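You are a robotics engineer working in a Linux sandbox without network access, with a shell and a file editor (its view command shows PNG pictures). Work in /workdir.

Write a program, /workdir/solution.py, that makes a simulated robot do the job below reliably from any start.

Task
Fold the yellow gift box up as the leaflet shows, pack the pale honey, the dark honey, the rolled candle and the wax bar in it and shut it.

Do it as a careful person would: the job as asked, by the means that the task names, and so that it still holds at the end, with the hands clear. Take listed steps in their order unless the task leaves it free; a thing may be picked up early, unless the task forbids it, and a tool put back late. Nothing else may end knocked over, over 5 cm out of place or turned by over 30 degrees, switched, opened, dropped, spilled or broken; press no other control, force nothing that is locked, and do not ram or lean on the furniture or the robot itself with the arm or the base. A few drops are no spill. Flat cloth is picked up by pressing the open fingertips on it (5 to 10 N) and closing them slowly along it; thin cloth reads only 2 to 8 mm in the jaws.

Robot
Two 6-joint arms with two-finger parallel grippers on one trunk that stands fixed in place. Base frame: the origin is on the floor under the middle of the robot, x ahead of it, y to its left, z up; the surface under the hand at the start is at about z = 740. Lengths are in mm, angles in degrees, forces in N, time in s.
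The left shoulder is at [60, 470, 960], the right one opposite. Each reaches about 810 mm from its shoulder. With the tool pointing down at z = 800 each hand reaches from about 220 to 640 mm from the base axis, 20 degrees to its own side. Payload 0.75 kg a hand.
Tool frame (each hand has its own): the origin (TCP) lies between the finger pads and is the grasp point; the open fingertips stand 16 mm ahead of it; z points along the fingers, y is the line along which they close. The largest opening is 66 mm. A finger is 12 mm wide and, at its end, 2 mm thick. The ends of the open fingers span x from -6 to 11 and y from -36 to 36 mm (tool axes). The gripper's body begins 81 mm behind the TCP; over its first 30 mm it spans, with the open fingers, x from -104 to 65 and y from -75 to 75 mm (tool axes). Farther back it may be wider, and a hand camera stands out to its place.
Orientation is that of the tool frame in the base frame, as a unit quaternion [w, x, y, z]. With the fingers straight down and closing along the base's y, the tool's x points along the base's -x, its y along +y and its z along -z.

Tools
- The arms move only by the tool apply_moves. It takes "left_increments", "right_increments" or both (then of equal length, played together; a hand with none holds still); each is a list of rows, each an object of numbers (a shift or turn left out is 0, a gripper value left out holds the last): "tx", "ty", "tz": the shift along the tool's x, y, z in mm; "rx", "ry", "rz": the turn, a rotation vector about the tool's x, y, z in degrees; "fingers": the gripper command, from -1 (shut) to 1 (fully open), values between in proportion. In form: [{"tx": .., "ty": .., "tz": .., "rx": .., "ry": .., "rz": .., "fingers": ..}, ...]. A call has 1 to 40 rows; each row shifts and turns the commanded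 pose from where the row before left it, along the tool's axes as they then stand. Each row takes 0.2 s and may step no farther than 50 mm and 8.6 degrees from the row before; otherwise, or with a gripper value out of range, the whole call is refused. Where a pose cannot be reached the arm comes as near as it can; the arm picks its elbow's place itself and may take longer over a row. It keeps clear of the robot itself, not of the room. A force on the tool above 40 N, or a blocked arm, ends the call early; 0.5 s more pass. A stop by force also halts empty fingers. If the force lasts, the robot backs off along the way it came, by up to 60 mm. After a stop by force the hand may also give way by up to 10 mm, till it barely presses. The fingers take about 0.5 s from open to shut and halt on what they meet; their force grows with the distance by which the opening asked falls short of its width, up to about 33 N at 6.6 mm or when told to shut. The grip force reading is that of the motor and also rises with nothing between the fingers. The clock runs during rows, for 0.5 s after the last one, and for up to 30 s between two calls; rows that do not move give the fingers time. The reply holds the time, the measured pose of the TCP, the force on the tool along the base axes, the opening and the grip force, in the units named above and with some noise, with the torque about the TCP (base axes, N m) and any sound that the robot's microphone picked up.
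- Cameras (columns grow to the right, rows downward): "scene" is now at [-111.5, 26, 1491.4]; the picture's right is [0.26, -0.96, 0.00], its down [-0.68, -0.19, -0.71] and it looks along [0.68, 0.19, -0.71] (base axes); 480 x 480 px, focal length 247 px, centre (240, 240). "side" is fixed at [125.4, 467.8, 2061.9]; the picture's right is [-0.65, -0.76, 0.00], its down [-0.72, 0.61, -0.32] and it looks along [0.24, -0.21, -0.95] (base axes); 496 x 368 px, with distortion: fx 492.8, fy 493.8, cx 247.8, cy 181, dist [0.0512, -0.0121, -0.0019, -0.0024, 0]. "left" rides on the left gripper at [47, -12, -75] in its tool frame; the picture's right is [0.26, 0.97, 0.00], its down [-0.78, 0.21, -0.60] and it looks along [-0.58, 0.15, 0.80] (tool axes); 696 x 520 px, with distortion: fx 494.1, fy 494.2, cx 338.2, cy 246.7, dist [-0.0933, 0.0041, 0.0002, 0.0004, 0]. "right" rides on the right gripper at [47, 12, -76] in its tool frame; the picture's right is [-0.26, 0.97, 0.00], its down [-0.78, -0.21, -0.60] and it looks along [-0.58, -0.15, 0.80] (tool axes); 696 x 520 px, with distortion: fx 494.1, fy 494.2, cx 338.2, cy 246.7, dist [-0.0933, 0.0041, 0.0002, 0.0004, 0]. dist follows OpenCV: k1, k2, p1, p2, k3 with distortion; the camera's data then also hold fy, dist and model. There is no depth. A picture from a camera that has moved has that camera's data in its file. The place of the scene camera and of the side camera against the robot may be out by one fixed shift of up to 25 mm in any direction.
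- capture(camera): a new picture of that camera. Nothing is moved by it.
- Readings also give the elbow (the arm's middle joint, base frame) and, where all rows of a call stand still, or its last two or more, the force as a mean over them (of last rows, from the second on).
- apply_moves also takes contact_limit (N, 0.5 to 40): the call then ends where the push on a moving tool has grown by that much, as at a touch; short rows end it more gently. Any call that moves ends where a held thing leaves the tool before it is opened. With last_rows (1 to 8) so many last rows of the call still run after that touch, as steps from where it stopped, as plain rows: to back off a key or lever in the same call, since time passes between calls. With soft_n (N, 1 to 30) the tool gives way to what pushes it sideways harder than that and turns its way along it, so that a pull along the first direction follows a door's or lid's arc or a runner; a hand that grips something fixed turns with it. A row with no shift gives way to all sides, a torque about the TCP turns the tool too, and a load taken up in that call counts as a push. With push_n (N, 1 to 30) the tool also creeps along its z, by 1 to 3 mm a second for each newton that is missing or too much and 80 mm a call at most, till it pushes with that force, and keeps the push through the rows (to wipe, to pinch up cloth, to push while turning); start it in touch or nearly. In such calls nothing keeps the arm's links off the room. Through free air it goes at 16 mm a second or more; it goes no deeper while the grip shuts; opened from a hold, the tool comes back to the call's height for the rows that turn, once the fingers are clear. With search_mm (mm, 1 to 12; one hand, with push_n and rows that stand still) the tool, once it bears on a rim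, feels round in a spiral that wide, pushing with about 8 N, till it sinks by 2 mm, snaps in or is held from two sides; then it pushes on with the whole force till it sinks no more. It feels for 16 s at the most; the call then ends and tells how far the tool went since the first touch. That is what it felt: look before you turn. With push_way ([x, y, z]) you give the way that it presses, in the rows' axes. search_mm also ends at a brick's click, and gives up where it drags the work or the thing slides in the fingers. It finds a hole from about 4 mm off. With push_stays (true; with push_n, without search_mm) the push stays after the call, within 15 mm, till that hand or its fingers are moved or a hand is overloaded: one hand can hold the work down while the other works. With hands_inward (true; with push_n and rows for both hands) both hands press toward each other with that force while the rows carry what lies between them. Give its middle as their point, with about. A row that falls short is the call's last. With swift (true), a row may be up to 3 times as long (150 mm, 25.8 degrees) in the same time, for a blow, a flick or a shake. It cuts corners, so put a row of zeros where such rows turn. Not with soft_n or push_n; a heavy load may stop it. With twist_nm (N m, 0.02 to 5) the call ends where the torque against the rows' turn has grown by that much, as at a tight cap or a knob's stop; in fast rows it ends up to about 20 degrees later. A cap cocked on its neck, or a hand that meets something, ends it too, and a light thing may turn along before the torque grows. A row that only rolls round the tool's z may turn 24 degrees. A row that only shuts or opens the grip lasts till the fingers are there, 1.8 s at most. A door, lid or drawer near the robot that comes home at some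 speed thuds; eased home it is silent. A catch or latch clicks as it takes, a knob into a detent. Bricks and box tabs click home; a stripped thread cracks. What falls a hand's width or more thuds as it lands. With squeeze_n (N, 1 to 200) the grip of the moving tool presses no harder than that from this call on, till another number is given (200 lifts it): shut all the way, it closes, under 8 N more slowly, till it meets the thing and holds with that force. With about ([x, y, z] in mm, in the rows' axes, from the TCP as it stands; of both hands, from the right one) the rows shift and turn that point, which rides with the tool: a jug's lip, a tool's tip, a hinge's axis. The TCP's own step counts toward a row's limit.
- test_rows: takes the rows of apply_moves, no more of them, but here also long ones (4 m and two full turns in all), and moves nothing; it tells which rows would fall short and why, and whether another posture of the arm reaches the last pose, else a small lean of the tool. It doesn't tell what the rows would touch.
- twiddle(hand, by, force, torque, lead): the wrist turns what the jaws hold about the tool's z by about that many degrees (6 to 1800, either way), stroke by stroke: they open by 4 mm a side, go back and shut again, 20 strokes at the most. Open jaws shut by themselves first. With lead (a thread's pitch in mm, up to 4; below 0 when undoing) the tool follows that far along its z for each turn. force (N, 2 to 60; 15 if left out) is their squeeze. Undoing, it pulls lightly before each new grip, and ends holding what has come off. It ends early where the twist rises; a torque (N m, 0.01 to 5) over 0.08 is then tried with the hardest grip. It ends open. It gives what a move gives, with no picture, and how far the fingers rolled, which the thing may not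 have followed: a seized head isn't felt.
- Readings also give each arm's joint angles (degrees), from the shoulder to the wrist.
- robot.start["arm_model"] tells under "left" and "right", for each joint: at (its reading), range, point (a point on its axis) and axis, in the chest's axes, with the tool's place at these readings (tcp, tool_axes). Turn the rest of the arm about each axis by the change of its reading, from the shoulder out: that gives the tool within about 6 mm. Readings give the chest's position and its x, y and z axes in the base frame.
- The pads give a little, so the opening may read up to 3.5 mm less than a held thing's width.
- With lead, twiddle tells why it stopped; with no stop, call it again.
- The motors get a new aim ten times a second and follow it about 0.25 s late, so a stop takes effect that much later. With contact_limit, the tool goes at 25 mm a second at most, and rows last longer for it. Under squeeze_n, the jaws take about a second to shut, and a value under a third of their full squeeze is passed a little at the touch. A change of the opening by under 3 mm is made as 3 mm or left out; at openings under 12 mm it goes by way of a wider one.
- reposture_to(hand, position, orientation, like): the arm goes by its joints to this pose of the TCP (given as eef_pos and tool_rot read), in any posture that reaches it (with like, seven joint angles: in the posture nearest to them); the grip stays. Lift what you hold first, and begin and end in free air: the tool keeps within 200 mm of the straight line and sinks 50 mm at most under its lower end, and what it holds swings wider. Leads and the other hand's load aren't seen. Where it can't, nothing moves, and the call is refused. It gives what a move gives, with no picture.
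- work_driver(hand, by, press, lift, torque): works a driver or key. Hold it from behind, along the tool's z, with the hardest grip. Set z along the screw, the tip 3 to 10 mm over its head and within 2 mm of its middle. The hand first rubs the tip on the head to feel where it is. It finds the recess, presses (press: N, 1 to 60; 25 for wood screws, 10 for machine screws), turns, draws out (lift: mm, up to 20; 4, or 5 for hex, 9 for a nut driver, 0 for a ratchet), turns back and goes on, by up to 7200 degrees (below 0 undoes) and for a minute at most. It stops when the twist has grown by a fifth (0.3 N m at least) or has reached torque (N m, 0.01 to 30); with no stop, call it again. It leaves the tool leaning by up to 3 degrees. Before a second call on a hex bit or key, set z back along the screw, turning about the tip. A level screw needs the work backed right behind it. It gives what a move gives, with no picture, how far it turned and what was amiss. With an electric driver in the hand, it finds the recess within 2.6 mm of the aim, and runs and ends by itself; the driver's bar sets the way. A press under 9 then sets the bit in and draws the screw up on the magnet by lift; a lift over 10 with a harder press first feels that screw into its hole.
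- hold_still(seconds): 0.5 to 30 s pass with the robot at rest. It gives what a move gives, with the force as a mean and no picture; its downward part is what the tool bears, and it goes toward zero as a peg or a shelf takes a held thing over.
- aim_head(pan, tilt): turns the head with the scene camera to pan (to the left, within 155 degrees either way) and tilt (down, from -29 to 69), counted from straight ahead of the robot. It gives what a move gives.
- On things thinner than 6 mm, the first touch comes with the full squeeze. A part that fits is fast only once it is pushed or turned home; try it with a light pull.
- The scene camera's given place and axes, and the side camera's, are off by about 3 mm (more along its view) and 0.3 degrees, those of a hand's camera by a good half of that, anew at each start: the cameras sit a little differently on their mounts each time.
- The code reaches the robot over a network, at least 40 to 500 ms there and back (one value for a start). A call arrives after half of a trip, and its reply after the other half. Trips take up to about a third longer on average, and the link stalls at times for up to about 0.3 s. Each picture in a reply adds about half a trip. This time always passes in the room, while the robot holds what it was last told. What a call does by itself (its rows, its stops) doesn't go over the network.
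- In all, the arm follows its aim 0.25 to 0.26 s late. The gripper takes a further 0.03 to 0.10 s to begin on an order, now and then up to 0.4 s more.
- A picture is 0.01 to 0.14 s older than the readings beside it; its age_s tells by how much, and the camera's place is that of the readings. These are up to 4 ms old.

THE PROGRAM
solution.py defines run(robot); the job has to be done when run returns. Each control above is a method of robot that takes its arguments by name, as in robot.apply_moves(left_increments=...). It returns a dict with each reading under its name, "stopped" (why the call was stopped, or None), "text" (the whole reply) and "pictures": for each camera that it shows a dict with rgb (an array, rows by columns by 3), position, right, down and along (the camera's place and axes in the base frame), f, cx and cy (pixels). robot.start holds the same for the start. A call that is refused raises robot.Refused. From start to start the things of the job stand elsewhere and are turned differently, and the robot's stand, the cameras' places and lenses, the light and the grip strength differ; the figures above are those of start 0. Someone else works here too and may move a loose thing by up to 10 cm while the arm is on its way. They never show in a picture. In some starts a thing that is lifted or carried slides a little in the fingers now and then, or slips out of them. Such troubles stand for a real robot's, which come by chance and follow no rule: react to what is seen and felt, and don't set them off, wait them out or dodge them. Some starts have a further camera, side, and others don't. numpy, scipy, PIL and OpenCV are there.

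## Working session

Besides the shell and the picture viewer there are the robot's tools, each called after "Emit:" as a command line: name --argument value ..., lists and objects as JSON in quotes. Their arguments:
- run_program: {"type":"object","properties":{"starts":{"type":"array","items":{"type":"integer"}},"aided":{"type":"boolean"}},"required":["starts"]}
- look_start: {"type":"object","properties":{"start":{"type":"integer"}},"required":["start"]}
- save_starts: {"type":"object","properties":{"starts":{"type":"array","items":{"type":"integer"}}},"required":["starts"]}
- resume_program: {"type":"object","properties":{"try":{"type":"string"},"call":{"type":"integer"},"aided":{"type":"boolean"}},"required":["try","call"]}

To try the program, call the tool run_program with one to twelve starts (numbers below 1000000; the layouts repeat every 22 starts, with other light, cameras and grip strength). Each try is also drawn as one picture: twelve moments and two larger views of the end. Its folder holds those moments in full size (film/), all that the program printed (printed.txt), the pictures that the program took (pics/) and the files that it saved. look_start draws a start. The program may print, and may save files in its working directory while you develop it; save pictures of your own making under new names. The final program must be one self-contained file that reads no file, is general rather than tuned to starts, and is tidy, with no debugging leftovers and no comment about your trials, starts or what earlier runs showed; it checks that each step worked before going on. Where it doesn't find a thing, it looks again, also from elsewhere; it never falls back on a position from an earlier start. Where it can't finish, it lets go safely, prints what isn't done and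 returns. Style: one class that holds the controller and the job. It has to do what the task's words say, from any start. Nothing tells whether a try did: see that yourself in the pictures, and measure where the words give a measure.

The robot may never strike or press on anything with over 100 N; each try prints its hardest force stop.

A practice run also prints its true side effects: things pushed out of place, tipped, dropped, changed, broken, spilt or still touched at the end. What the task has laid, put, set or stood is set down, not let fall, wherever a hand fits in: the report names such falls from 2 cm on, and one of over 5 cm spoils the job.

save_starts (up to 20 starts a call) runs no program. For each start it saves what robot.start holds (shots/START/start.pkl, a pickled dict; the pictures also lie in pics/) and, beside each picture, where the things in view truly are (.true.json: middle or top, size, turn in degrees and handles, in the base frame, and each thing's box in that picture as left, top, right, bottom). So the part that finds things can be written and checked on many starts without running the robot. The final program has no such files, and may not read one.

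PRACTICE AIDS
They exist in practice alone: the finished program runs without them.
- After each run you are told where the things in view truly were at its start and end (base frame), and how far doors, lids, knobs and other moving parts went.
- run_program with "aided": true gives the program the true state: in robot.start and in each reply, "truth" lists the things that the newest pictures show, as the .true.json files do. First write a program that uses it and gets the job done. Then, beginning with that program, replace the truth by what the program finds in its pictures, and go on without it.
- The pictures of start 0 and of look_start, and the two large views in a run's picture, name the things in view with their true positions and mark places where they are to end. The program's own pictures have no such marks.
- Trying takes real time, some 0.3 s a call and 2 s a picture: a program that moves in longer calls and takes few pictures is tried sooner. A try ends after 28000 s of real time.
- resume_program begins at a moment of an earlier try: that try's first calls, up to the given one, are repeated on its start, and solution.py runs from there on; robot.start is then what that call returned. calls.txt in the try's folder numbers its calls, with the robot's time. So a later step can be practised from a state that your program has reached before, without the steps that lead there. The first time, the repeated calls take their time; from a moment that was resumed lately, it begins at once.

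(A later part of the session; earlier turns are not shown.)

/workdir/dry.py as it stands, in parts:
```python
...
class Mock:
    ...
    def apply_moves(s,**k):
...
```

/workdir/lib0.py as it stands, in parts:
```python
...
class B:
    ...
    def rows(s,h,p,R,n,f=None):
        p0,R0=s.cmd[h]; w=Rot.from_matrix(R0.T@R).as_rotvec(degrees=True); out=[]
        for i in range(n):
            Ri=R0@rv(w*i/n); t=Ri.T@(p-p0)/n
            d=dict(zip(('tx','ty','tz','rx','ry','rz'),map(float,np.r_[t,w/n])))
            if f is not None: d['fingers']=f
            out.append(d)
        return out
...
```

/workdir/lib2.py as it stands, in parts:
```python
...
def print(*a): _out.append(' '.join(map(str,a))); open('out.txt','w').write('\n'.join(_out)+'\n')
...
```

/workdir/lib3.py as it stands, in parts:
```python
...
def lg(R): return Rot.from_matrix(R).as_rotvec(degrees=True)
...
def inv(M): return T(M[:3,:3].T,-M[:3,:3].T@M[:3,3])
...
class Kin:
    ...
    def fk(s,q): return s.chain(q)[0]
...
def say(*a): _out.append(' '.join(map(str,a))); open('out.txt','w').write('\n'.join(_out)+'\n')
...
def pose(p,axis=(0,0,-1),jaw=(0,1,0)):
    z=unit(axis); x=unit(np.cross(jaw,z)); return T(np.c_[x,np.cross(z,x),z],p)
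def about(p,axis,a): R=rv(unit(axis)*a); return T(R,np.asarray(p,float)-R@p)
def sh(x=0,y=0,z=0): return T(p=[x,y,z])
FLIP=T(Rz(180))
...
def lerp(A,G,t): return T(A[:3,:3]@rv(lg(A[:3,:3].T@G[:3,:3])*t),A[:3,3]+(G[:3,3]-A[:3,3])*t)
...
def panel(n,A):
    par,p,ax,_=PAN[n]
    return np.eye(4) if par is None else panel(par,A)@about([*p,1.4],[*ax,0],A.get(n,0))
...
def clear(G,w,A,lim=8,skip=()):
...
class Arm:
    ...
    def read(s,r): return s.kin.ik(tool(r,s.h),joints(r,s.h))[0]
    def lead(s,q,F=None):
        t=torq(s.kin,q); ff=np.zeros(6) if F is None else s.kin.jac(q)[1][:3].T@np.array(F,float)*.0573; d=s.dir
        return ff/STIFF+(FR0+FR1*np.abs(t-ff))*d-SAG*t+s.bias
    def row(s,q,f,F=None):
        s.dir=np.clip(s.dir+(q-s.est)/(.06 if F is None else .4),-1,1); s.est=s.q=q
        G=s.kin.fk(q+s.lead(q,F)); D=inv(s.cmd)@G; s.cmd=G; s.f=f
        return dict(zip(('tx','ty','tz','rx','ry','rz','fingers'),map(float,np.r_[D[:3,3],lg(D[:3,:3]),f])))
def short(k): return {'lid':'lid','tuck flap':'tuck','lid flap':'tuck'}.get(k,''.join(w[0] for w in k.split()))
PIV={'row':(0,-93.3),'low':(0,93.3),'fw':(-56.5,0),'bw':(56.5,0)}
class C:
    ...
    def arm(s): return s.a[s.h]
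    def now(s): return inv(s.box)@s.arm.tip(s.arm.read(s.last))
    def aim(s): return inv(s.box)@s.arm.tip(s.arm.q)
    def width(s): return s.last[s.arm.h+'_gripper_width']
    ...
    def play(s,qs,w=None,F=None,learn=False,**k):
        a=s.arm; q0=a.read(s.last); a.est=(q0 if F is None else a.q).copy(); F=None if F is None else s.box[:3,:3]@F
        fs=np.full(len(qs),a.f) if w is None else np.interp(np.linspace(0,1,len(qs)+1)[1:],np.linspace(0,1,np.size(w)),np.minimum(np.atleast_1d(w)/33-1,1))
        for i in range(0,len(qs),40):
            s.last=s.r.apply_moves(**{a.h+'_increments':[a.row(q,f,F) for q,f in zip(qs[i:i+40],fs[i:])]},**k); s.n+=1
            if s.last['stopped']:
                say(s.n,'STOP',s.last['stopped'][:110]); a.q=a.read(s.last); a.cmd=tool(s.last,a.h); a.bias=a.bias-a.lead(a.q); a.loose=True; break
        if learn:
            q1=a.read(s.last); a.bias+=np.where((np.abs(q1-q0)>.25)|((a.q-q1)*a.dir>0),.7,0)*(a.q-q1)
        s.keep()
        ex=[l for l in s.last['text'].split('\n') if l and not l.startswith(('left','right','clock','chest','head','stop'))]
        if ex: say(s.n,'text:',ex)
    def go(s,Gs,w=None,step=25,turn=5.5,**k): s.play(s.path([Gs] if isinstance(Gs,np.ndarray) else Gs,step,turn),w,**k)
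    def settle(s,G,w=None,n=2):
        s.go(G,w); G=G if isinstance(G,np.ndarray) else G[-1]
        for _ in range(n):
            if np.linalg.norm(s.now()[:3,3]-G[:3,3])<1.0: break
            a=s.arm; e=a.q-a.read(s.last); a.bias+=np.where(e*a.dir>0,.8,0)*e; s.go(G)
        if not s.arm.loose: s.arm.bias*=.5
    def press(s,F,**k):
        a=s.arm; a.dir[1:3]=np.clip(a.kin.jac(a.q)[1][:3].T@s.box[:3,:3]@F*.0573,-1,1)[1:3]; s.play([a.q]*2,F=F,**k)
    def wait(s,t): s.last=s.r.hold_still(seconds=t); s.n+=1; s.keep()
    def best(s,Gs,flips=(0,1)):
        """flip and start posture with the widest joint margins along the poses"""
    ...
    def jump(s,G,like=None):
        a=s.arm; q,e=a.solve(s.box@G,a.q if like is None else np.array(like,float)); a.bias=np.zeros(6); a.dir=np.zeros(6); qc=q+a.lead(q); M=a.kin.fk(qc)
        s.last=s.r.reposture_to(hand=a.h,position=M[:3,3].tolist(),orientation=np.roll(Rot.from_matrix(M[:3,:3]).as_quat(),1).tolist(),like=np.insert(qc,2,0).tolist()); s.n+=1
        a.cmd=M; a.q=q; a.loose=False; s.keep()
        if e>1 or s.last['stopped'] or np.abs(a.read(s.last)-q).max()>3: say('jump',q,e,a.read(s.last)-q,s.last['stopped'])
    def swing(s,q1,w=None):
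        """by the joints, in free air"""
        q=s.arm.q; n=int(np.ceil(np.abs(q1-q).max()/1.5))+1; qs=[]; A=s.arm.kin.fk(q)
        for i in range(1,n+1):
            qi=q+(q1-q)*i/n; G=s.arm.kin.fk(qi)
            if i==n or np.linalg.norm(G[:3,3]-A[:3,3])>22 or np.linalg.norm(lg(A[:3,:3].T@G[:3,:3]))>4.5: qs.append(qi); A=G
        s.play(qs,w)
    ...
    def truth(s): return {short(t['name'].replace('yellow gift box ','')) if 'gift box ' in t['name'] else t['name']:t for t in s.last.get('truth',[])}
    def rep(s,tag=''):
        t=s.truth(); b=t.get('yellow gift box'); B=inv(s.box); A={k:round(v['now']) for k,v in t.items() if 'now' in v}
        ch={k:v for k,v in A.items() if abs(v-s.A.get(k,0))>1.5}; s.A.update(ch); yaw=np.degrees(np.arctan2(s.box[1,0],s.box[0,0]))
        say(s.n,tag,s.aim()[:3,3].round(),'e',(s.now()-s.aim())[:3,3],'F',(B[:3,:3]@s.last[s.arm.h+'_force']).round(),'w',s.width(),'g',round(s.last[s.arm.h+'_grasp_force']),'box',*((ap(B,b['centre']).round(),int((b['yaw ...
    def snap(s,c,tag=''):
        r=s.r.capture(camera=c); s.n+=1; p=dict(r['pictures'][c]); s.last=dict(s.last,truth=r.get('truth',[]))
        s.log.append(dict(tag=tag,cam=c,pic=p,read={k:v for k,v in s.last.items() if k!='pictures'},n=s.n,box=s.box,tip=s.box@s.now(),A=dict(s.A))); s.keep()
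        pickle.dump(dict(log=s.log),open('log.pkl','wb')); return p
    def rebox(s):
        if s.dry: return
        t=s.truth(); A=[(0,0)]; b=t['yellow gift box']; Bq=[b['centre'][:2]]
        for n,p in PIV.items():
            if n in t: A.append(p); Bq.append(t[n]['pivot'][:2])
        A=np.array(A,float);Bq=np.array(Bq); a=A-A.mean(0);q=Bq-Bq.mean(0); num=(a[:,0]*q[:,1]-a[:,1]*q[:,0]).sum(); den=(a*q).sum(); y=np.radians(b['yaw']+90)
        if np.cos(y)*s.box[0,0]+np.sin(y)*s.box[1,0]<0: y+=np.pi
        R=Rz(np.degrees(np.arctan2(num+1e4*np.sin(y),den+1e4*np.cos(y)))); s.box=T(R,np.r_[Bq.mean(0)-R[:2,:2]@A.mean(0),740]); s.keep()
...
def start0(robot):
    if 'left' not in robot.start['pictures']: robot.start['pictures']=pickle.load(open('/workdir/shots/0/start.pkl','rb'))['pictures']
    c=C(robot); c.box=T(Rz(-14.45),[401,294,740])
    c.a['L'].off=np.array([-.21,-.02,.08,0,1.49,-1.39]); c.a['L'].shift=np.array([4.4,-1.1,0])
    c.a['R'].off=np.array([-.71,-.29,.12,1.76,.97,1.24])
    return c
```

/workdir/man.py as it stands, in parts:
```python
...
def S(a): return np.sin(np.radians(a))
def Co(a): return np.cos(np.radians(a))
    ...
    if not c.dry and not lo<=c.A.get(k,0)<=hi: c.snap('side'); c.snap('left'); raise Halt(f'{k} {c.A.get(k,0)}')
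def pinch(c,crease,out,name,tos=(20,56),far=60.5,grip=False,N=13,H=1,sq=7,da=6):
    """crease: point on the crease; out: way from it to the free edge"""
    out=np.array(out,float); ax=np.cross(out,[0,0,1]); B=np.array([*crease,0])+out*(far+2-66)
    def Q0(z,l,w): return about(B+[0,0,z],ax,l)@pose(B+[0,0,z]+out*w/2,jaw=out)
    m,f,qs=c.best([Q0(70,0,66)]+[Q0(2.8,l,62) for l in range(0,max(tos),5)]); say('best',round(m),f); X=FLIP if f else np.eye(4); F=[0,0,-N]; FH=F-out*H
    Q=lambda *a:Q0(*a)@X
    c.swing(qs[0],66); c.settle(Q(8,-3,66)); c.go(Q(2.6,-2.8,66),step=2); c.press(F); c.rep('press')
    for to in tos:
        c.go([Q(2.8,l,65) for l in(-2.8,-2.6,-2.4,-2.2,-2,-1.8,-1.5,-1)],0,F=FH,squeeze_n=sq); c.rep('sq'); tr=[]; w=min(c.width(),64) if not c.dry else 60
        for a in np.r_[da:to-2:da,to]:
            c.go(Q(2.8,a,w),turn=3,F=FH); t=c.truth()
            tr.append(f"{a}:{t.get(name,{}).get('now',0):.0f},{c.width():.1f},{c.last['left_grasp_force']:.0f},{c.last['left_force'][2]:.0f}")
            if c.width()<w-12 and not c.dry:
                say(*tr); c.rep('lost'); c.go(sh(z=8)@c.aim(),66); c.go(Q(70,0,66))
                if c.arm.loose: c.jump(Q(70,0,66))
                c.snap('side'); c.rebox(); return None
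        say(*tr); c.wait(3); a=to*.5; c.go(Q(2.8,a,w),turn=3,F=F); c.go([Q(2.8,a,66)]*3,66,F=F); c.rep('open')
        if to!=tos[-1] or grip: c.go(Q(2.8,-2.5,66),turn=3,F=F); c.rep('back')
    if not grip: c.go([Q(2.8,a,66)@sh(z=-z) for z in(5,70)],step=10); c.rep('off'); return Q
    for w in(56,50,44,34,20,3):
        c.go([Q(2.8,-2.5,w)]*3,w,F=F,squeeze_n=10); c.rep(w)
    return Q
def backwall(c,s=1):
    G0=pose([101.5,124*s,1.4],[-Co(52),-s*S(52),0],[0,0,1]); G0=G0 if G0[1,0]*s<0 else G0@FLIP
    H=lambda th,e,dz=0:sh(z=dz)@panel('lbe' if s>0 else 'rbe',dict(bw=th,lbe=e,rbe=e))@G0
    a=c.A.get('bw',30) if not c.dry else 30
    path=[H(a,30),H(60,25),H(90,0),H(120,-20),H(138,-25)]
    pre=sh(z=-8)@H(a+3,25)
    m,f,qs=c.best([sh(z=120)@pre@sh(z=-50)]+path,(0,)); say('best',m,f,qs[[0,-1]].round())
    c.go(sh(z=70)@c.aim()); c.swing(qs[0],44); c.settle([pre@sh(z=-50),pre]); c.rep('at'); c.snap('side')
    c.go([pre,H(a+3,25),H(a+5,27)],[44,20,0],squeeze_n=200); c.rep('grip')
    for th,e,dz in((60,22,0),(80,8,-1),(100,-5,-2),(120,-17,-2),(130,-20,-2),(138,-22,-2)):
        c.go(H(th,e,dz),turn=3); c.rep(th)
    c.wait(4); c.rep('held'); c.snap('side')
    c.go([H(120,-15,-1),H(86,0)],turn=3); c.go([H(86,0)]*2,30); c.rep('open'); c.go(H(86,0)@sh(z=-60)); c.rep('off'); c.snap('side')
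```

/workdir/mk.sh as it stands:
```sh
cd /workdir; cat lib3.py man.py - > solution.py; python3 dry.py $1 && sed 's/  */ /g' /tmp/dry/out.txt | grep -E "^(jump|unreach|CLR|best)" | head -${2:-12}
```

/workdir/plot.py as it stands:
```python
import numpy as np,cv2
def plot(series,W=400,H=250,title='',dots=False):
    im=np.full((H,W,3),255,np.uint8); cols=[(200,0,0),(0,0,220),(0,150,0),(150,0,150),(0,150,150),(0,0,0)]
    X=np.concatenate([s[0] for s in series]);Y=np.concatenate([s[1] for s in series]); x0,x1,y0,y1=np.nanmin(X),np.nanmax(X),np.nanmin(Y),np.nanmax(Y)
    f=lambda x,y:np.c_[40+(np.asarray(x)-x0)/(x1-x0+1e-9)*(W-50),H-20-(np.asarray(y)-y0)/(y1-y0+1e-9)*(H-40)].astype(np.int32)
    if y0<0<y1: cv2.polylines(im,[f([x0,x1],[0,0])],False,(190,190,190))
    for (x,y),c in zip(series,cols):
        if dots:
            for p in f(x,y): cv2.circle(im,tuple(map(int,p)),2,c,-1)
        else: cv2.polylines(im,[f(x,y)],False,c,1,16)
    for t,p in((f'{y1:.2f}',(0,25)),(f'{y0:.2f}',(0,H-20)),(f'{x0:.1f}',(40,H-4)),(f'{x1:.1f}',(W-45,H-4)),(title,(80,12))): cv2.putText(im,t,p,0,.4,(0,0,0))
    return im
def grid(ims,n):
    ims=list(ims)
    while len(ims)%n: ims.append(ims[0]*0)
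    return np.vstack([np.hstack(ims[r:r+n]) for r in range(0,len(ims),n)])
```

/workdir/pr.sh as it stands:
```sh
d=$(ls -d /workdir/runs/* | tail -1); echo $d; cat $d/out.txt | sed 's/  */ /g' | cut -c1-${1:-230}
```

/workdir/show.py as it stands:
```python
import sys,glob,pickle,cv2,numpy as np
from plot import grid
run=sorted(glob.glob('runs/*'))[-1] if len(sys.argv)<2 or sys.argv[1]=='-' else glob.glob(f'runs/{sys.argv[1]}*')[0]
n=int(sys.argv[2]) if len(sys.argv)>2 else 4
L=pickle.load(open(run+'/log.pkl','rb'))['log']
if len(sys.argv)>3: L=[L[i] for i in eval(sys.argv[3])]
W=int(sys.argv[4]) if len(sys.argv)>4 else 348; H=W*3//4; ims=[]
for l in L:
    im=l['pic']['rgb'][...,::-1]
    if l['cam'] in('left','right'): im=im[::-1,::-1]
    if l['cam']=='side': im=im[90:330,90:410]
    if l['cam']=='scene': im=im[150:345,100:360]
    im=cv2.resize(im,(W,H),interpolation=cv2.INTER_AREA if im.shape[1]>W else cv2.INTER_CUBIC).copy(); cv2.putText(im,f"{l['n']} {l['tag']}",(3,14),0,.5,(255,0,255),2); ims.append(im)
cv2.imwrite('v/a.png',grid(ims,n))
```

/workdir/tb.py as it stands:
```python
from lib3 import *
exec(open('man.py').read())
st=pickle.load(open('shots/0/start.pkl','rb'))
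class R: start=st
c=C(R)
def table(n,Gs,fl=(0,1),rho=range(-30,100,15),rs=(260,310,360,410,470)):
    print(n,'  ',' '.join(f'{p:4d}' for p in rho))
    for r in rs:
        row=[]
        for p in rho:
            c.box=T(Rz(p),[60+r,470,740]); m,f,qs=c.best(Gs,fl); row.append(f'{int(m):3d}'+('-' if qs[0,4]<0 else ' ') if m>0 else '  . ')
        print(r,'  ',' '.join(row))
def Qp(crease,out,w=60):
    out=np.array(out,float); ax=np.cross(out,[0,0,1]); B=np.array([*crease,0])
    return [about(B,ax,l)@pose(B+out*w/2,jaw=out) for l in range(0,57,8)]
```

View /workdir/v/a.png

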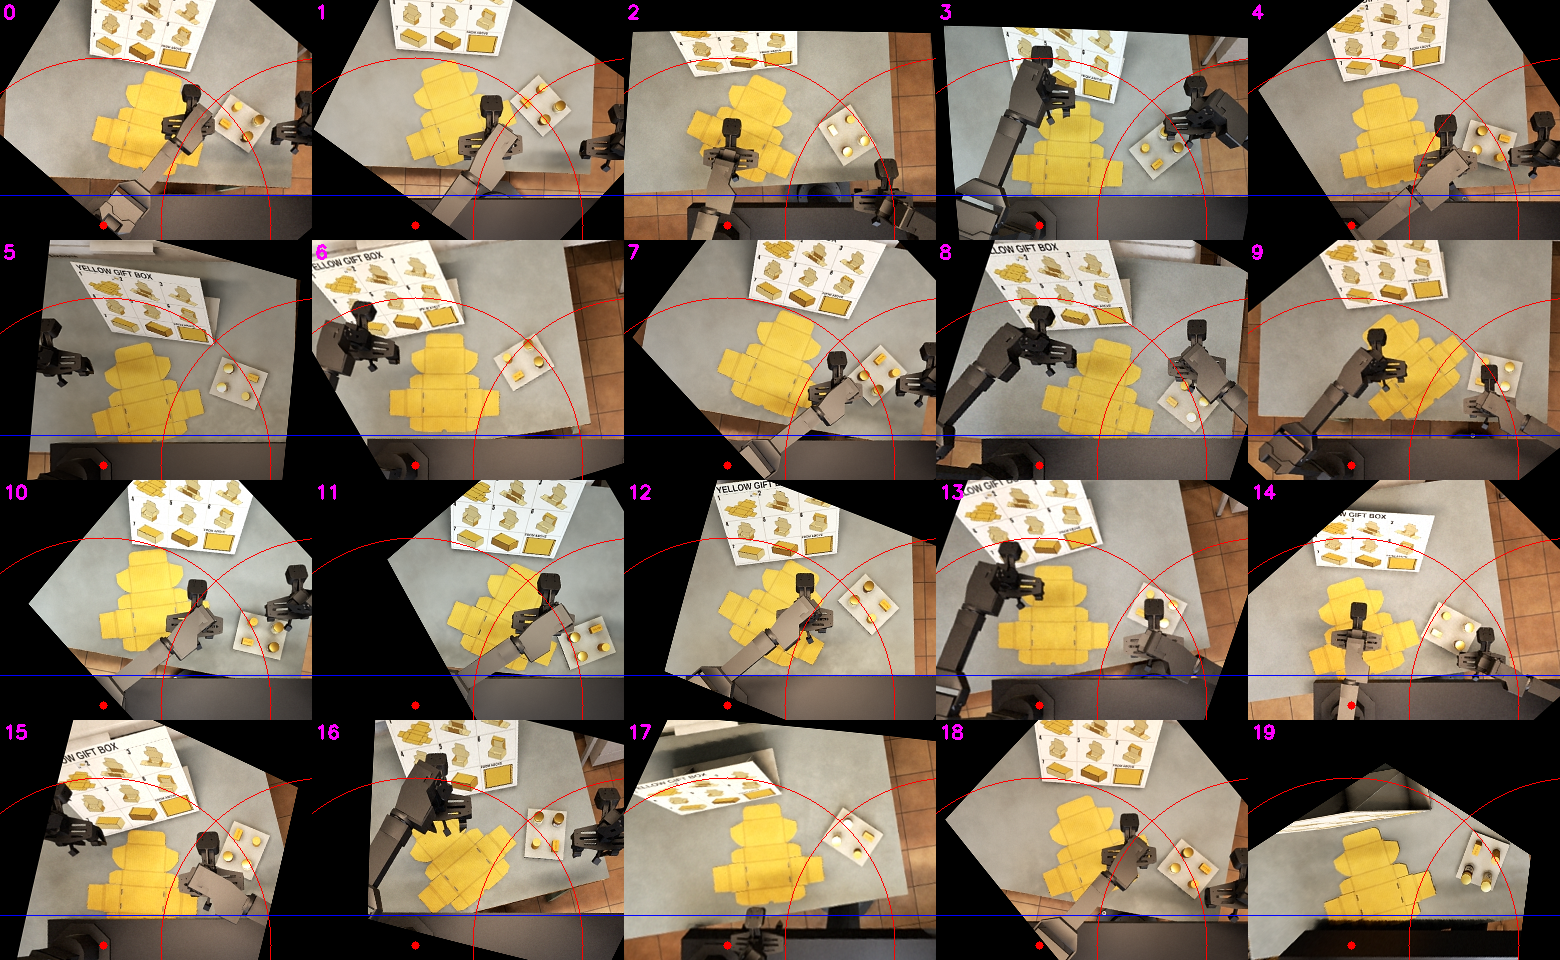

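```bash
cd /workdir && cat > t12.py <<'E'
from tb import *
G0=pose([84,112,1.4],[0,-1,0],[0,0,1])
H=lambda th,e:panel('lbe',dict(bw=th,lbe=e))@G0
for e in(90,65,115):
  P=[(0,90),(10,90+(e-90)/2),(20,e),(35,e),(50,e),(60,e)]
  for f in(0,1):
    table(f'lift{e} f{f}',[H(*p) for p in P],(f,),rs=(260,310,360,410))
    print('camX',(H(0,90)@(FLIP if f else np.eye(4)))[0,0].round(),clear(H(60,e)@(FLIP if f else np.eye(4)),3,dict(bw=60,lbe=e,lid=-5),skip=('lbe',)))
G0=pose([101.5,124,1.4],[-Co(52),-S(52),0],[0,0,1]); G0=G0 if G0[1,0]<0 else G0@FLIP
table('bw',[H(*p) for p in[(30,50),(45,40),(60,28),(75,14),(90,0),(105,-10),(120,-17),(138,-25)]],(0,))
table('bw',[H(*p) for p in[(30,30),(45,28),(60,22),(75,14),(90,0),(105,-10),(120,-17),(138,-25)]],(0,))
E
python3 t12.py
```

```text
lift90 f0     -30  -15    0   15   30   45   60   75   90
260     21   15    8    .    0    8   13   16   18 
310     25   17    6    .    4   12   17   22   24 
360     25   16    4    .    6   16   21   27   29 
410     21   16    3    .    8   20   26   31   30 
camX 1.0 {'mount/table': -8, 'mount/fw': -1, 'mount/lfe': -1}
lift90 f1     -30  -15    0   15   30   45   60   75   90
260      0    .    .    .    .    .    .    .    . 
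310      7    .    .    .    .    .    .    .    3 
360     15    4    .    .    .    .    .    5   10 
410     20   10    .    .    .    2    7   13   17 
camX -1.0 {}
lift65 f0     -30  -15    0   15   30   45   60   75   90
260     29   19    8    .    .    .    .    .    . 
310     26   18    6    .    .    .    .    .    6 
360     22   17    5    .    .    .    .    0   10 
410     17   16    4    .    .    .    .   11   15 
camX 1.0 {'mount/table': -20, 'mount/lfe': -1, 'mount/low': 0, 'mount/lwt': 2, 'mount/liw': 1}
lift65 f1     -30  -15    0   15   30   45   60   75   90
260     29   22   12    0    .    .    .    .    . 
310     27   28   18    7    .    1    .    .    . 
360     23   28   25   13    5    .    .    .    . 
410     16   22   25   19    9    .    .    .    . 
camX -1.0 {}
lift115 f0     -30  -15    0   15   30   45   60   75   90
260      .    .    .    .    1   13   26   24   21 
310      .    .    .    .    4   17   31   28   25 
360      .    .    .    .    6   20   30   28   25 
410      .    .    .    .    8   22   26   24   21 
camX 1.0 {'mount/table': -20, 'mount/base': 0, 'mount/fw': -1}
lift115 f1     -30  -15    0   15   30   45   60   75   90
260      .    .    .    .    .    5   11   15   17 
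310      .    0    4    5    9   15   19   22   22 
360      .    2   10   13   18   23   27   28   27 
410      .    4   16   21   27   29   27   25   22 
camX -1.0 {'cam/base': 8}
bw     -30  -15    0   15   30   45   60   75   90
260     17   22   28   33   36   23   10    .    . 
310      9   16   23   30   36   27   13    0    . 
360      .    7   17   25   33   33   18    6    . 
410      .    .    6   18   27   31   25   12    . 
470      .    .    .    3   18   24   22    8    . 
bw     -30  -15    0   15   30   45   60   75   90
260     10   15   20   26   31   23   10    .    . 
310      .    4   13   20   27   27   13    0    . 
360      .    .    2   13   22   30   18    6    . 
410      .    .    .    4   16   26   25   12    . 
470      .    .    .    .    7   20   30    8    . 
```

```bash
cd /workdir && python3 - <<'E'
s=open('man.py').read()
a=s.index('def pinch'); b=s.index('def backwall')
s=s[:a]+'''def pinch(c,crease,out,name,L,tos=(56,56),flips=(0,1),N=12,sq=6,da=8,gap=2.5,back=3,then=()):
    """crease: point on the crease; out: way from it to the free edge; ends with the flap upright in the jaws"""
    out=np.array(out,float); ax=np.cross(out,[0,0,1]); w0=min(66,L+gap+back); back=w0-L-gap; B=np.array([*crease,0])-out*back
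    def Q0(z,l,w): return about(B+[0,0,z],ax,l)@pose(B+[0,0,z]+out*w/2,jaw=out)
    m,f,qs=c.best([Q0(70,0,66)]+[Q0(2.8,l,62) for l in range(0,max(tos),5)]+list(then),flips); say('best',round(m),f); X=FLIP if f else np.eye(4); F=[0,0,-N]
    Q=lambda *a:Q0(*a)@X
    c.swing(qs[0],w0); c.settle(Q(8,-3,w0)); c.go(Q(2.6,-2.8,w0),step=2); c.press(F); c.rep('press'); rest=0; w=w0
    for to in tos:
        w1=back+L*Co(rest)+1.4*S(rest)
        c.go([Q(2.8,l,u) for l,u in zip(np.linspace(-2.8,-1,7),np.interp(range(7),[0,4],[w,w1+.5]))],0,F=F,squeeze_n=sq); c.rep('sq'); tr=[]; w=c.width() if not c.dry else w1
        for a in np.r_[da:to-2:da,to]:
            c.go(Q(2.8,a,w),turn=3,F=F); t=c.truth()
            tr.append(f"{a}:{t.get(name,{}).get('now',0):.0f},{c.width():.1f},{c.last['left_grasp_force']:.0f},{c.last['left_force'][2]:.0f}")
            if c.width()<w-12 and not c.dry:
                say(*tr); c.rep('lost'); c.go(sh(z=8)@c.aim(),66); c.go(Q(70,0,66))
                if c.arm.loose: c.jump(Q(70,0,66))
                c.snap('side'); c.rebox(); return None
        say(*tr); c.wait(3); top=rest+to; a=to-top*.45; rest=top*.5
        c.go(Q(2.8,a,w),turn=3,F=F); w=w0; c.go([Q(2.8,a,w)]*3,w,F=F); c.rep('open'); c.go(Q(2.8,-2.5,w),turn=3,F=F); c.rep('back')
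    ws=np.linspace(w,5,14)
    for i in(0,7): c.go([Q(2.8,-2.5,u) for u in ws[i:i+7]],ws[i:i+7],F=F,squeeze_n=10); c.rep('close')
    return Q
'''+s[b:]
open('man.py','w').write(s)
E
./mk.sh <<'E'
def job(robot):
    c=start0(robot); c.jump(c.aim())
    for k in range(2):
        Q=pinch(c,(84,90),(0,1,0),'lbe',52.7,flips=(0,1))
        if Q: break
    c.snap('side'); c.rep(); say(c.arm.q, c.aim()[:3,0])
E
```

```text
dry ok 33
best 19 0
```

Emit:
resume_program --try "026_start0" --call 1 --aided true

```text
start 0: the program ran to its end; ended at 45 s after 24 calls; force stops 0; side effects: none; picture: runs/032_start0/film.png
truly, at the start (base frame, mm): yellow gift box middle [401.0, 294.0, 741.0], turned -104.0 degrees; pale honey middle [479.0, -148.0, 767.0], turned 146.0 degrees; yellow gift box inside top [405.0, 293.0, 743.0], turned -104.0 degrees; dark honey middle [413.0, -103.0, 767.0], turned 146.0 degrees; rolled candle middle [536.0, -65.0, 765.0], turned 146.0 degrees; wax bar middle [469.0, -20.0, 758.0], turned -124.0 degrees; yellow gift box right outer wall middle [370.0, 173.0, 741.0], turned to -0.0 degrees (shut 90.0, open 0.0); yellow gift box right front ear middle [288.0, 204.0, 741.0], turned to -0.0 degrees (shut 90.0, open 0.0); honey gift fittings board middle [474.0, -84.0, 744.0], turned 146.0 degrees; yellow gift box right wall top middle [361.0, 139.0, 741.0], turned to 0.0 degrees (shut 90.0, open 0.0); yellow gift box front wall middle [316.0, 316.0, 741.0], turned to 0.0 degrees (shut 90.0, open 0.0); yellow gift box right back ear middle [456.0, 161.0, 741.0], turned to 0.0 degrees (shut 90.0, open 0.0); yellow gift box right inner wall middle [353.0, 106.0, 741.0], turned to 0.0 degrees (shut 90.0, open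 0.0); yellow gift box back wall middle [486.0, 272.0, 741.0], turned to -0.0 degrees (shut 90.0, open 0.0); yellow gift box left front ear middle [345.0, 427.0, 741.0], turned to -0.0 degrees (shut 90.0, open 0.0); yellow gift box left outer wall middle [432.0, 415.0, 741.0], turned to -0.0 degrees (shut 90.0, open 0.0)
truly, at the end (base frame, mm): yellow gift box middle [400.0, 287.0, 742.0], turned -103.0 degrees; pale honey middle [479.0, -148.0, 767.0], turned 146.0 degrees; yellow gift box inside top [404.0, 286.0, 743.0], turned -103.0 degrees; dark honey middle [413.0, -103.0, 767.0], turned 146.0 degrees; rolled candle middle [536.0, -65.0, 765.0], turned 146.0 degrees; wax bar middle [469.0, -20.0, 758.0], turned -124.0 degrees; yellow gift box left back ear middle [511.0, 379.0, 742.0], turned to 0.1 degrees (shut 90.0, open 0.0); yellow gift box left lid wing middle [594.0, 349.0, 742.0], turned to 0.1 degrees (shut 90.0, open 0.0); yellow gift box left outer wall middle [429.0, 409.0, 742.0], turned to 0.0 degrees (shut 90.0, open 0.0); yellow gift box left wall top middle [437.0, 443.0, 742.0], turned to -0.0 degrees (shut 90.0, open 0.0); yellow gift box left inner wall middle [445.0, 476.0, 742.0], turned to -0.0 degrees (shut 90.0, open 0.0); yellow gift box back wall middle [486.0, 267.0, 742.0], turned to -0.0 degrees (shut 90.0, open 0.0); yellow gift box lid middle [570.0, 247.0, 742.0], turned to 0.0 degrees (shut 90.0, open 0.0); yellow gift box left front ear middle [342.0, 419.0, 742.0], turned to 0.0 degrees (shut 90.0, open 0.0); yellow gift box tuck flap middle [650.0, 228.0, 742.0], turned to 0.0 degrees (shut 90.0, open 0.0); yellow gift box front wall middle [315.0, 307.0, 742.0], turned to -0.0 degrees (shut 90.0, open 0.0)
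truly, parts that move: yellow gift box right outer wall turns from 90 (shut) to 0 (open) degrees: -0 at the start, -0 to -0 on the way, -0 at the end; yellow gift box right front ear turns from 90 (shut) to 0 (open) degrees: -0 at the start, -0 to -0 on the way, -0 at the end; yellow gift box right wall top turns from 90 (shut) to 0 (open) degrees: 0 at the start, 0 to 0 on the way, 0 at the end; yellow gift box front wall turns from 90 (shut) to 0 (open) degrees: 0 at the start, 0 to 0 on the way, -0 at the end; yellow gift box right back ear turns from 90 (shut) to 0 (open) degrees: 0 at the start, 0 to 0 on the way, 0 at the end; yellow gift box right inner wall turns from 90 (shut) to 0 (open) degrees: 0 at the start, 0 to 0 on the way, 0 at the end; yellow gift box back wall turns from 90 (shut) to 0 (open) degrees: -0 at the start, -0 to -0 on the way, -0 at the end; yellow gift box left front ear turns from 90 (shut) to 0 (open) degrees: -0 at the start, -0 to -0 on the way, 0 at the end
```

```bash
cd /workdir && ./pr.sh 260
```

```text
/workdir/runs/032_start0
best 19 0
5 press [ 84. 116. 1.] e [-0. -0.2 -0.4] F [ 0. 1. 16.] w 58.0 g 0 box [ 0. -0. 2.] 0 0 
6 sq [ 84. 115. 2.] e [ 0.1 0.2 -0.5] F [-1. 2. 16.] w 55.6 g 6 box [ 0. -0. 2.] 0 0 lbe=2
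8:12,55.3,6,8 16:0,35.8,0,6
8 lost [ 84. 114. 10.] e [-2. -3.8 -2.3] F [-1. -0. 6.] w 35.8 g 0 box [-0. 2. 2.] 0 0 lbe=0
best 18 0
17 press [ 84. 116. 1.] e [-0.7 0.8 0. ] F [ 4. 1. 12.] w 59.8 g 0 box [-0. 0. 2.] 0 0 
18 sq [ 84. 115. 2.] e [-0.3 0.1 -0.5] F [ 7. 0. 15.] w 55.1 g 7 box [-0. 0. 2.] 0 0 lbe=2
8:11,54.7,6,9 16:0,38.7,0,8
20 lost [ 84. 113. 10.] e [-2.1 -3.4 -2.2] F [-5. 0. 8.] w 38.7 g 0 box [-0. 1. 2.] 1 0 lbe=0
24 [ 85. 121. 70.] e [ 1.2 -0.2 1.5] F [-1. -1. -4.] w 65.9 g 0 box [ 0. -0. 2.] 0 0 
[10.8 30.9 91.6 -0. 56. -2. ] [-1. 0. 0.]
```

```bash
cd /workdir && ./mk.sh <<'E'
def job(robot):
    c=start0(robot); c.jump(c.aim())
    out=np.array([0,1.,0]); ax=np.cross(out,[0,0,1]); w0=58; B=np.array([84,87.,0])
    Q=lambda z,l,w: about(B+[0,0,z],ax,l)@pose(B+[0,0,z]+out*w/2,jaw=out)
    m,f,qs=c.best([Q(70,0,66)],(0,)); c.swing(qs[0],w0)
    for N,sq in((22,6),(12,6)):
        F=[0,0,-N]; c.settle(Q(8,-3,w0),w0); c.go(Q(2.6,-2.8,w0),step=2); c.press(F); c.rep('press')
        c.go([Q(2.8,-2.8,57)]*7,0,F=F,squeeze_n=sq); c.rep('sq'); w=55.5
        for a in (0,3,6,8,10,12,14,16,18,21,24):
            c.go(Q(2.8,a,w),turn=3,F=F); E_=inv(c.aim())@c.now(); c.rep(f'{a} r{lg(E_[:3,:3])}')
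            if a==8 and N==22: c.snap('left')
            if c.width()<45 and not c.dry: break
        c.snap('left'); c.go(sh(z=8)@c.aim(),w0); c.go(Q(70,0,66))
        if c.arm.loose: c.jump(Q(70,0,66))
        c.snap('side'); c.rebox()
        if c.A.get('lbe',0)>4: break
E
```

```text
dry ok 44
```

Emit:
resume_program --try "026_start0" --call 1 --aided true

```text
start 0: the program crashed; ended at 26 s after 20 calls; force stops 0; side effects: gift back is still touched; gift left back ear is still touched; picture: runs/033_start0/film.png
truly, at the start (base frame, mm): yellow gift box middle [401.0, 294.0, 741.0], turned -104.0 degrees; pale honey middle [479.0, -148.0, 767.0], turned 146.0 degrees; yellow gift box inside top [405.0, 293.0, 743.0], turned -104.0 degrees; dark honey middle [413.0, -103.0, 767.0], turned 146.0 degrees; rolled candle middle [536.0, -65.0, 765.0], turned 146.0 degrees; wax bar middle [469.0, -20.0, 758.0], turned -124.0 degrees; yellow gift box right outer wall middle [370.0, 173.0, 741.0], turned to -0.0 degrees (shut 90.0, open 0.0); yellow gift box right front ear middle [288.0, 204.0, 741.0], turned to -0.0 degrees (shut 90.0, open 0.0); honey gift fittings board middle [474.0, -84.0, 744.0], turned 146.0 degrees; yellow gift box right wall top middle [361.0, 139.0, 741.0], turned to 0.0 degrees (shut 90.0, open 0.0); yellow gift box front wall middle [316.0, 316.0, 741.0], turned to 0.0 degrees (shut 90.0, open 0.0); yellow gift box right back ear middle [456.0, 161.0, 741.0], turned to 0.0 degrees (shut 90.0, open 0.0); yellow gift box right inner wall middle [353.0, 106.0, 741.0], turned to 0.0 degrees (shut 90.0, open 0.0); yellow gift box back wall middle [486.0, 272.0, 741.0], turned to -0.0 degrees (shut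 90.0, open 0.0); yellow gift box left front ear middle [345.0, 427.0, 741.0], turned to -0.0 degrees (shut 90.0, open 0.0); yellow gift box left outer wall middle [432.0, 415.0, 741.0], turned to -0.0 degrees (shut 90.0, open 0.0)
truly, at the end (base frame, mm): yellow gift box middle [400.0, 293.0, 742.0], turned -104.0 degrees; pale honey middle [479.0, -148.0, 767.0], turned 146.0 degrees; yellow gift box inside top [404.0, 292.0, 743.0], turned -104.0 degrees; dark honey middle [413.0, -103.0, 767.0], turned 146.0 degrees; rolled candle middle [536.0, -65.0, 765.0], turned 146.0 degrees; wax bar middle [469.0, -20.0, 758.0], turned -124.0 degrees; yellow gift box left back ear middle [511.0, 381.0, 753.0], turned to 28.4 degrees (shut 90.0, open 0.0); yellow gift box left lid wing middle [595.0, 353.0, 742.0], turned to 0.1 degrees (shut 90.0, open 0.0); yellow gift box left outer wall middle [430.0, 415.0, 742.0], turned to 0.0 degrees (shut 90.0, open 0.0); yellow gift box left wall top middle [439.0, 449.0, 742.0], turned to -0.0 degrees (shut 90.0, open 0.0); yellow gift box back wall middle [486.0, 272.0, 741.0], turned to -0.0 degrees (shut 90.0, open 0.0); yellow gift box left inner wall middle [447.0, 482.0, 742.0], turned to -0.0 degrees (shut 90.0, open 0.0); yellow gift box lid middle [570.0, 251.0, 741.0], turned to 0.0 degrees (shut 90.0, open 0.0); yellow gift box left front ear middle [344.0, 426.0, 742.0], turned to 0.0 degrees (shut 90.0, open 0.0); yellow gift box tuck flap middle [650.0, 231.0, 742.0], turned to -0.0 degrees (shut 90.0, open 0.0); yellow gift box front wall middle [315.0, 315.0, 742.0], turned to -0.0 degrees (shut 90.0, open 0.0)
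truly, parts that move: yellow gift box right outer wall turns from 90 (shut) to 0 (open) degrees: -0 at the start, -0 to -0 on the way, -0 at the end; yellow gift box right front ear turns from 90 (shut) to 0 (open) degrees: -0 at the start, -0 to -0 on the way, -0 at the end; yellow gift box right wall top turns from 90 (shut) to 0 (open) degrees: 0 at the start, 0 to 0 on the way, 0 at the end; yellow gift box front wall turns from 90 (shut) to 0 (open) degrees: 0 at the start, 0 to 0 on the way, -0 at the end; yellow gift box right back ear turns from 90 (shut) to 0 (open) degrees: 0 at the start, 0 to 0 on the way, 0 at the end; yellow gift box right inner wall turns from 90 (shut) to 0 (open) degrees: 0 at the start, 0 to 0 on the way, 0 at the end; yellow gift box back wall turns from 90 (shut) to 0 (open) degrees: -0 at the start, -0 to -0 on the way, -0 at the end; yellow gift box left front ear turns from 90 (shut) to 0 (open) degrees: -0 at the start, -0 to -0 on the way, 0 at the end
Traceback (most recent call last):
  File "solution.py", line 213, in run
    try: job(robot)
         ~~~^^^^^^^
  File "solution.py", line 271, in job
    c.snap('left'); c.go(sh(z=8)@c.aim(),w0); c.go(Q(70,0,66))
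                    ~~~~^^^^^^^^^^^^^^^^^^^^
  File "solution.py", line 152, in go
    def go(s,Gs,w=None,step=25,turn=5.5,**k): s.play(s.path([Gs] if isinstance(Gs,np.ndarray) else Gs,step,turn),w,**k)
                                              ~~~~~~^^^^^^^^^^^^^^^^^^^^^^^^^^^^^^^^^^^^^^^^^^^^^^^^^^^^^^^^^^^^^^^^^^^
  File "solution.py", line 144, in play
    s.last=s.r.apply_moves(**{a.h+'_increments':[a.row(q,f,F) for q,f in zip(qs[i:i+40],fs[i:])]},**k); s.n+=1
           ~~~~~~~~~~~~~~~^^^^^^^^^^^^^^^^^^^^^^^^^^^^^^^^^^^^^^^^^^^^^^^^^^^^^^^^^^^^^^^^^^^^^^^^^^^^
Refused: row 1 steps farther than a row can; nothing moved
```

```bash
cd /workdir && ./pr.sh 260; python3 show.py - 2 "[0,1]" 696
```

```text
/workdir/runs/033_start0
5 press [ 84. 116. 1.] e [ 0.1 -0.3 -0.6] F [ 1. 1. 25.] w 58.0 g 0 box [ 0. -0. 2.] 0 0 
6 sq [ 84. 115. 1.] e [ 0.3 -0.3 -0.7] F [ 7. 1. 27.] w 56.2 g 4 box [ 0. -0. 2.] 0 0 
7 0 r[ 0.5 -0.1 -0.3] [ 84. 115. 3.] e [ 0.3 0.1 -0.8] F [ 8. 3. 20.] w 56.2 g 4 box [ 0. -0. 2.] 0 0 lbe=3
8 3 r[ 0.2 -0.1 -0.2] [ 84. 115. 4.] e [ 0.1 -0.1 -0.6] F [ 6. 3. 17.] w 55.8 g 7 box [ 0. -0. 2.] 0 0 lbe=6
9 6 r[ 0.2 -0.1 -0.2] [ 84. 115. 6.] e [-0. 0.2 -0.4] F [ 7. 2. 16.] w 55.8 g 7 box [ 0. -0. 2.] 0 0 lbe=9
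10 8 r[ 0.3 -0.2 -0.3] [ 84. 114. 7.] e [-0.1 -0.1 -0.4] F [ 3. 2. 14.] w 55.6 g 6 box [ 0. -0. 2.] 0 0 lbe=12
12 10 r[ 0.4 -0.1 -0.3] [ 84. 114. 8.] e [ 0.2 0. -0.4] F [ 3. 2. 12.] w 55.6 g 6 box [ 0. -0. 2.] 0 0 lbe=14
13 12 r[ 0.2 -0.1 -0.3] [ 84. 114. 9.] e [-0.5 0.1 -0.1] F [ 5. 2. 11.] w 55.1 g 4 box [ 0. -0. 2.] 0 0 lbe=16
14 14 r[ 0.6 0.1 -0.5] [ 84. 114. 10.] e [-1.6 -0.4 -0.4] F [-2. 2. 15.] w 54.9 g 3 box [-1. -1. 2.] 0 0 lbe=18
15 16 r[ 0.5 0.2 -0.5] [ 84. 114. 10.] e [-1.5 -0.4 -0.3] F [-0. 2. 16.] w 54.5 g 6 box [-1. -1. 2.] 0 0 lbe=20
16 18 r[ 0.2 0.3 -0.5] [ 84. 113. 11.] e [-1.3 -0.4 -0.5] F [-6. 2. 21.] w 54.5 g 5 box [-1. -1. 2.] 0 0 lbe=22
17 21 r[ 0.5 0.6 -0.5] [ 84. 113. 13.] e [-1.3 -0.6 -0.5] F [-9. 3. 21.] w 54.4 g 6 box [-1. -1. 2.] 0 0 lbe=25
18 24 r[ 0.5 0.4 -0.3] [ 84. 112. 14.] e [-1.3 -0.7 -0.4] F [-9. 2. 22.] w 54.2 g 4 box [-1. -1. 2.] 0 0 lbe=28
```

View /workdir/v/a.png

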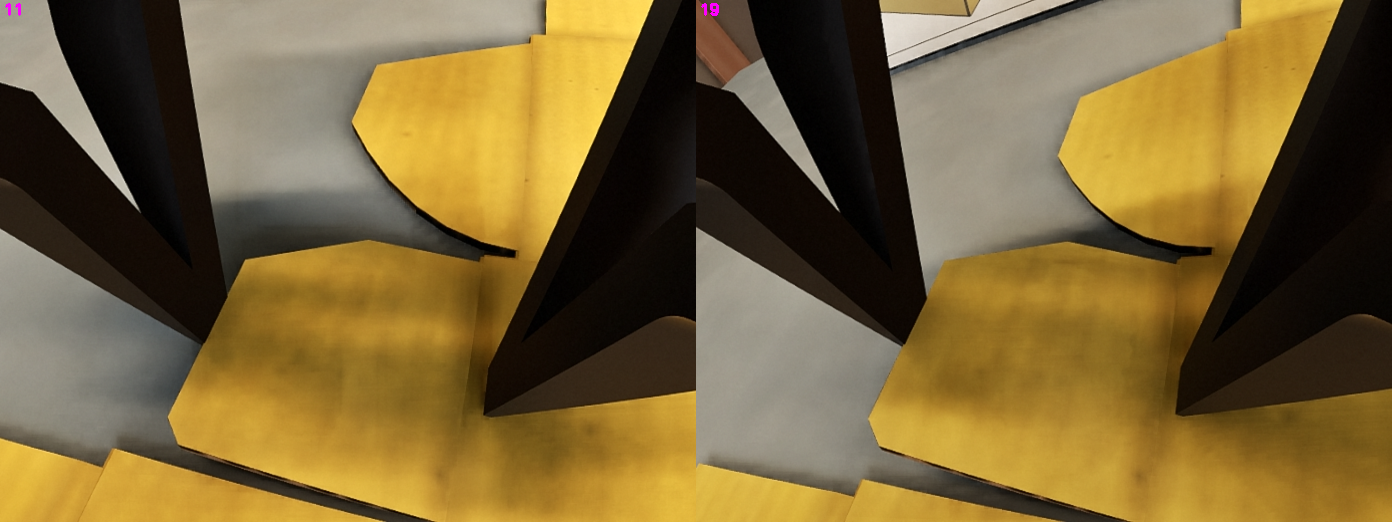

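```bash
cd /workdir && python3 - <<'E'
s=open('lib3.py').read()
old=s[s.index("        G=s.kin.fk(q+s.lead(q,F)); D=inv"):s.index("def short(k)")]
s=s.replace(old,'''        G=s.kin.fk(q+s.lead(q,F)); D=inv(s.cmd)@G; n=int(max(np.linalg.norm(D[:3,3])/48,np.linalg.norm(lg(D[:3,:3]))/8.4))+1; out=[]; A=s.cmd
        for i in range(1,n+1):
            M=lerp(A,G,i/n); D=inv(s.cmd)@M; s.cmd=M
            out.append(dict(zip(('tx','ty','tz','rx','ry','rz','fingers'),map(float,np.r_[D[:3,3],lg(D[:3,:3]),f]))))
        s.f=f; return out
''')
s=s.replace('''        for i in range(0,len(qs),40):
            s.last=s.r.apply_moves(**{a.h+'_increments':[a.row(q,f,F) for q,f in zip(qs[i:i+40],fs[i:])]},**k); s.n+=1''','''        rows=[r for q,f in zip(qs,fs) for r in a.row(q,f,F)]
        for i in range(0,len(rows),40):
            s.last=s.r.apply_moves(**{a.h+'_increments':rows[i:i+40]},**k); s.n+=1''')
open('lib3.py','w').write(s)
s=open('man.py').read()
s=s.replace("N=12,sq=6,da=8","N=22,sq=6,da=8")
s=s.replace("c.go(Q(2.8,a,w),turn=3,F=F); t=c.truth()","c.go(Q(2.8,a,w),turn=3,F=F); t=c.truth(); F=[0,0,np.clip(F[2]-.6*(N-2-c.last['left_force'][2]),-N-6,-N+8)]")
s=s.replace("c.wait(3); top=","c.wait(3); F=[0,0,-N+4]; top=")
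open('man.py','w').write(s)
E
./mk.sh <<'E'
def job(robot):
    c=start0(robot); c.jump(c.aim())
    for k in range(2):
        Q=pinch(c,(84,90),(0,1,0),'lbe',52.7,flips=(1,))
        if Q: break
    c.snap('side'); c.rep(); say(c.arm.q, c.aim()[:3,0])
E
```

```text
REACH 1 left 39 [ 10.5  29.4  93.5 177.2 -56.   -2.6] 2
REACH 2 left 0 [ 10.1  29.8  93.7 180.2 -58.4  -3.3] 5
REACH 3 left 0 [  9.7  32.1  94.3 181.4 -54.9  -4.4] 6
REACH 4 left 0 [  9.5  37.   94.1 183.8 -50.1  -6.3] 9
REACH 5 left 0 [  9.1  37.5  94.9 184.2 -49.5  -6.9] 9
REACH 6 left 0 [  9.6  37.6  94.2 183.7 -49.4  -6.2] 9
REACH 7 left 0 [  9.6  39.9  95.6 183.4 -48.7  -6.1] 8
REACH 8 left 0 [  9.6  39.9  95.6 183.4 -48.8  -6.1] 8
REACH 9 left 0 [ 12.1  38.3  96.  177.2 -48.5   0.7] 2
REACH 19 left 9 [ 12.1  37.6  95.8 176.2 -48.6   1.5] 1
REACH 20 left 0 [  9.2  39.1  94.8 183.8 -49.   -6.7] 9
REACH 21 left 0 [ 12.4  37.8  95.7 177.2 -48.5   1.1] 2
REACH 31 left 4 [ 12.2  37.6  95.8 175.8 -48.6   2. ] 1
REACH 32 left 0 [  9.4  39.1  94.9 183.5 -48.9  -6.3] 8
REACH 33 left 0 [ 11.6  38.5  95.5 183.5 -48.6  -3.9] 8
dry ok 34
best -7 1
unreachable [ 10. 32.1 94.3 181.2 -55.1 -4. ] 6
unreachable [ 9.6 34.6 94.7 182.6 -52.4 -5.2] 8
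unreachable [ 9.3 37.2 94.8 184. -49.8 -6.6] 9
unreachable [ 9.3 37.2 94.8 184. -49.8 -6.6] 9
unreachable [ 9.3 37.2 94.8 184. -49.8 -6.6] 9
unreachable [ 9.4 37.5 94.8 183.9 -49.5 -6.5] 9
unreachable [ 9.4 37.7 94.8 183.9 -49.3 -6.5] 9
unreachable [ 9.4 37.9 94.8 183.8 -49. -6.4] 9
unreachable [ 9.4 37.9 94.8 183.8 -49.1 -6.4] 9
unreachable [ 9.6 37.8 94.8 183.4 -49. -5.9] 8
unreachable [ 9.8 37.8 94.9 183. -49. -5.5] 8
```

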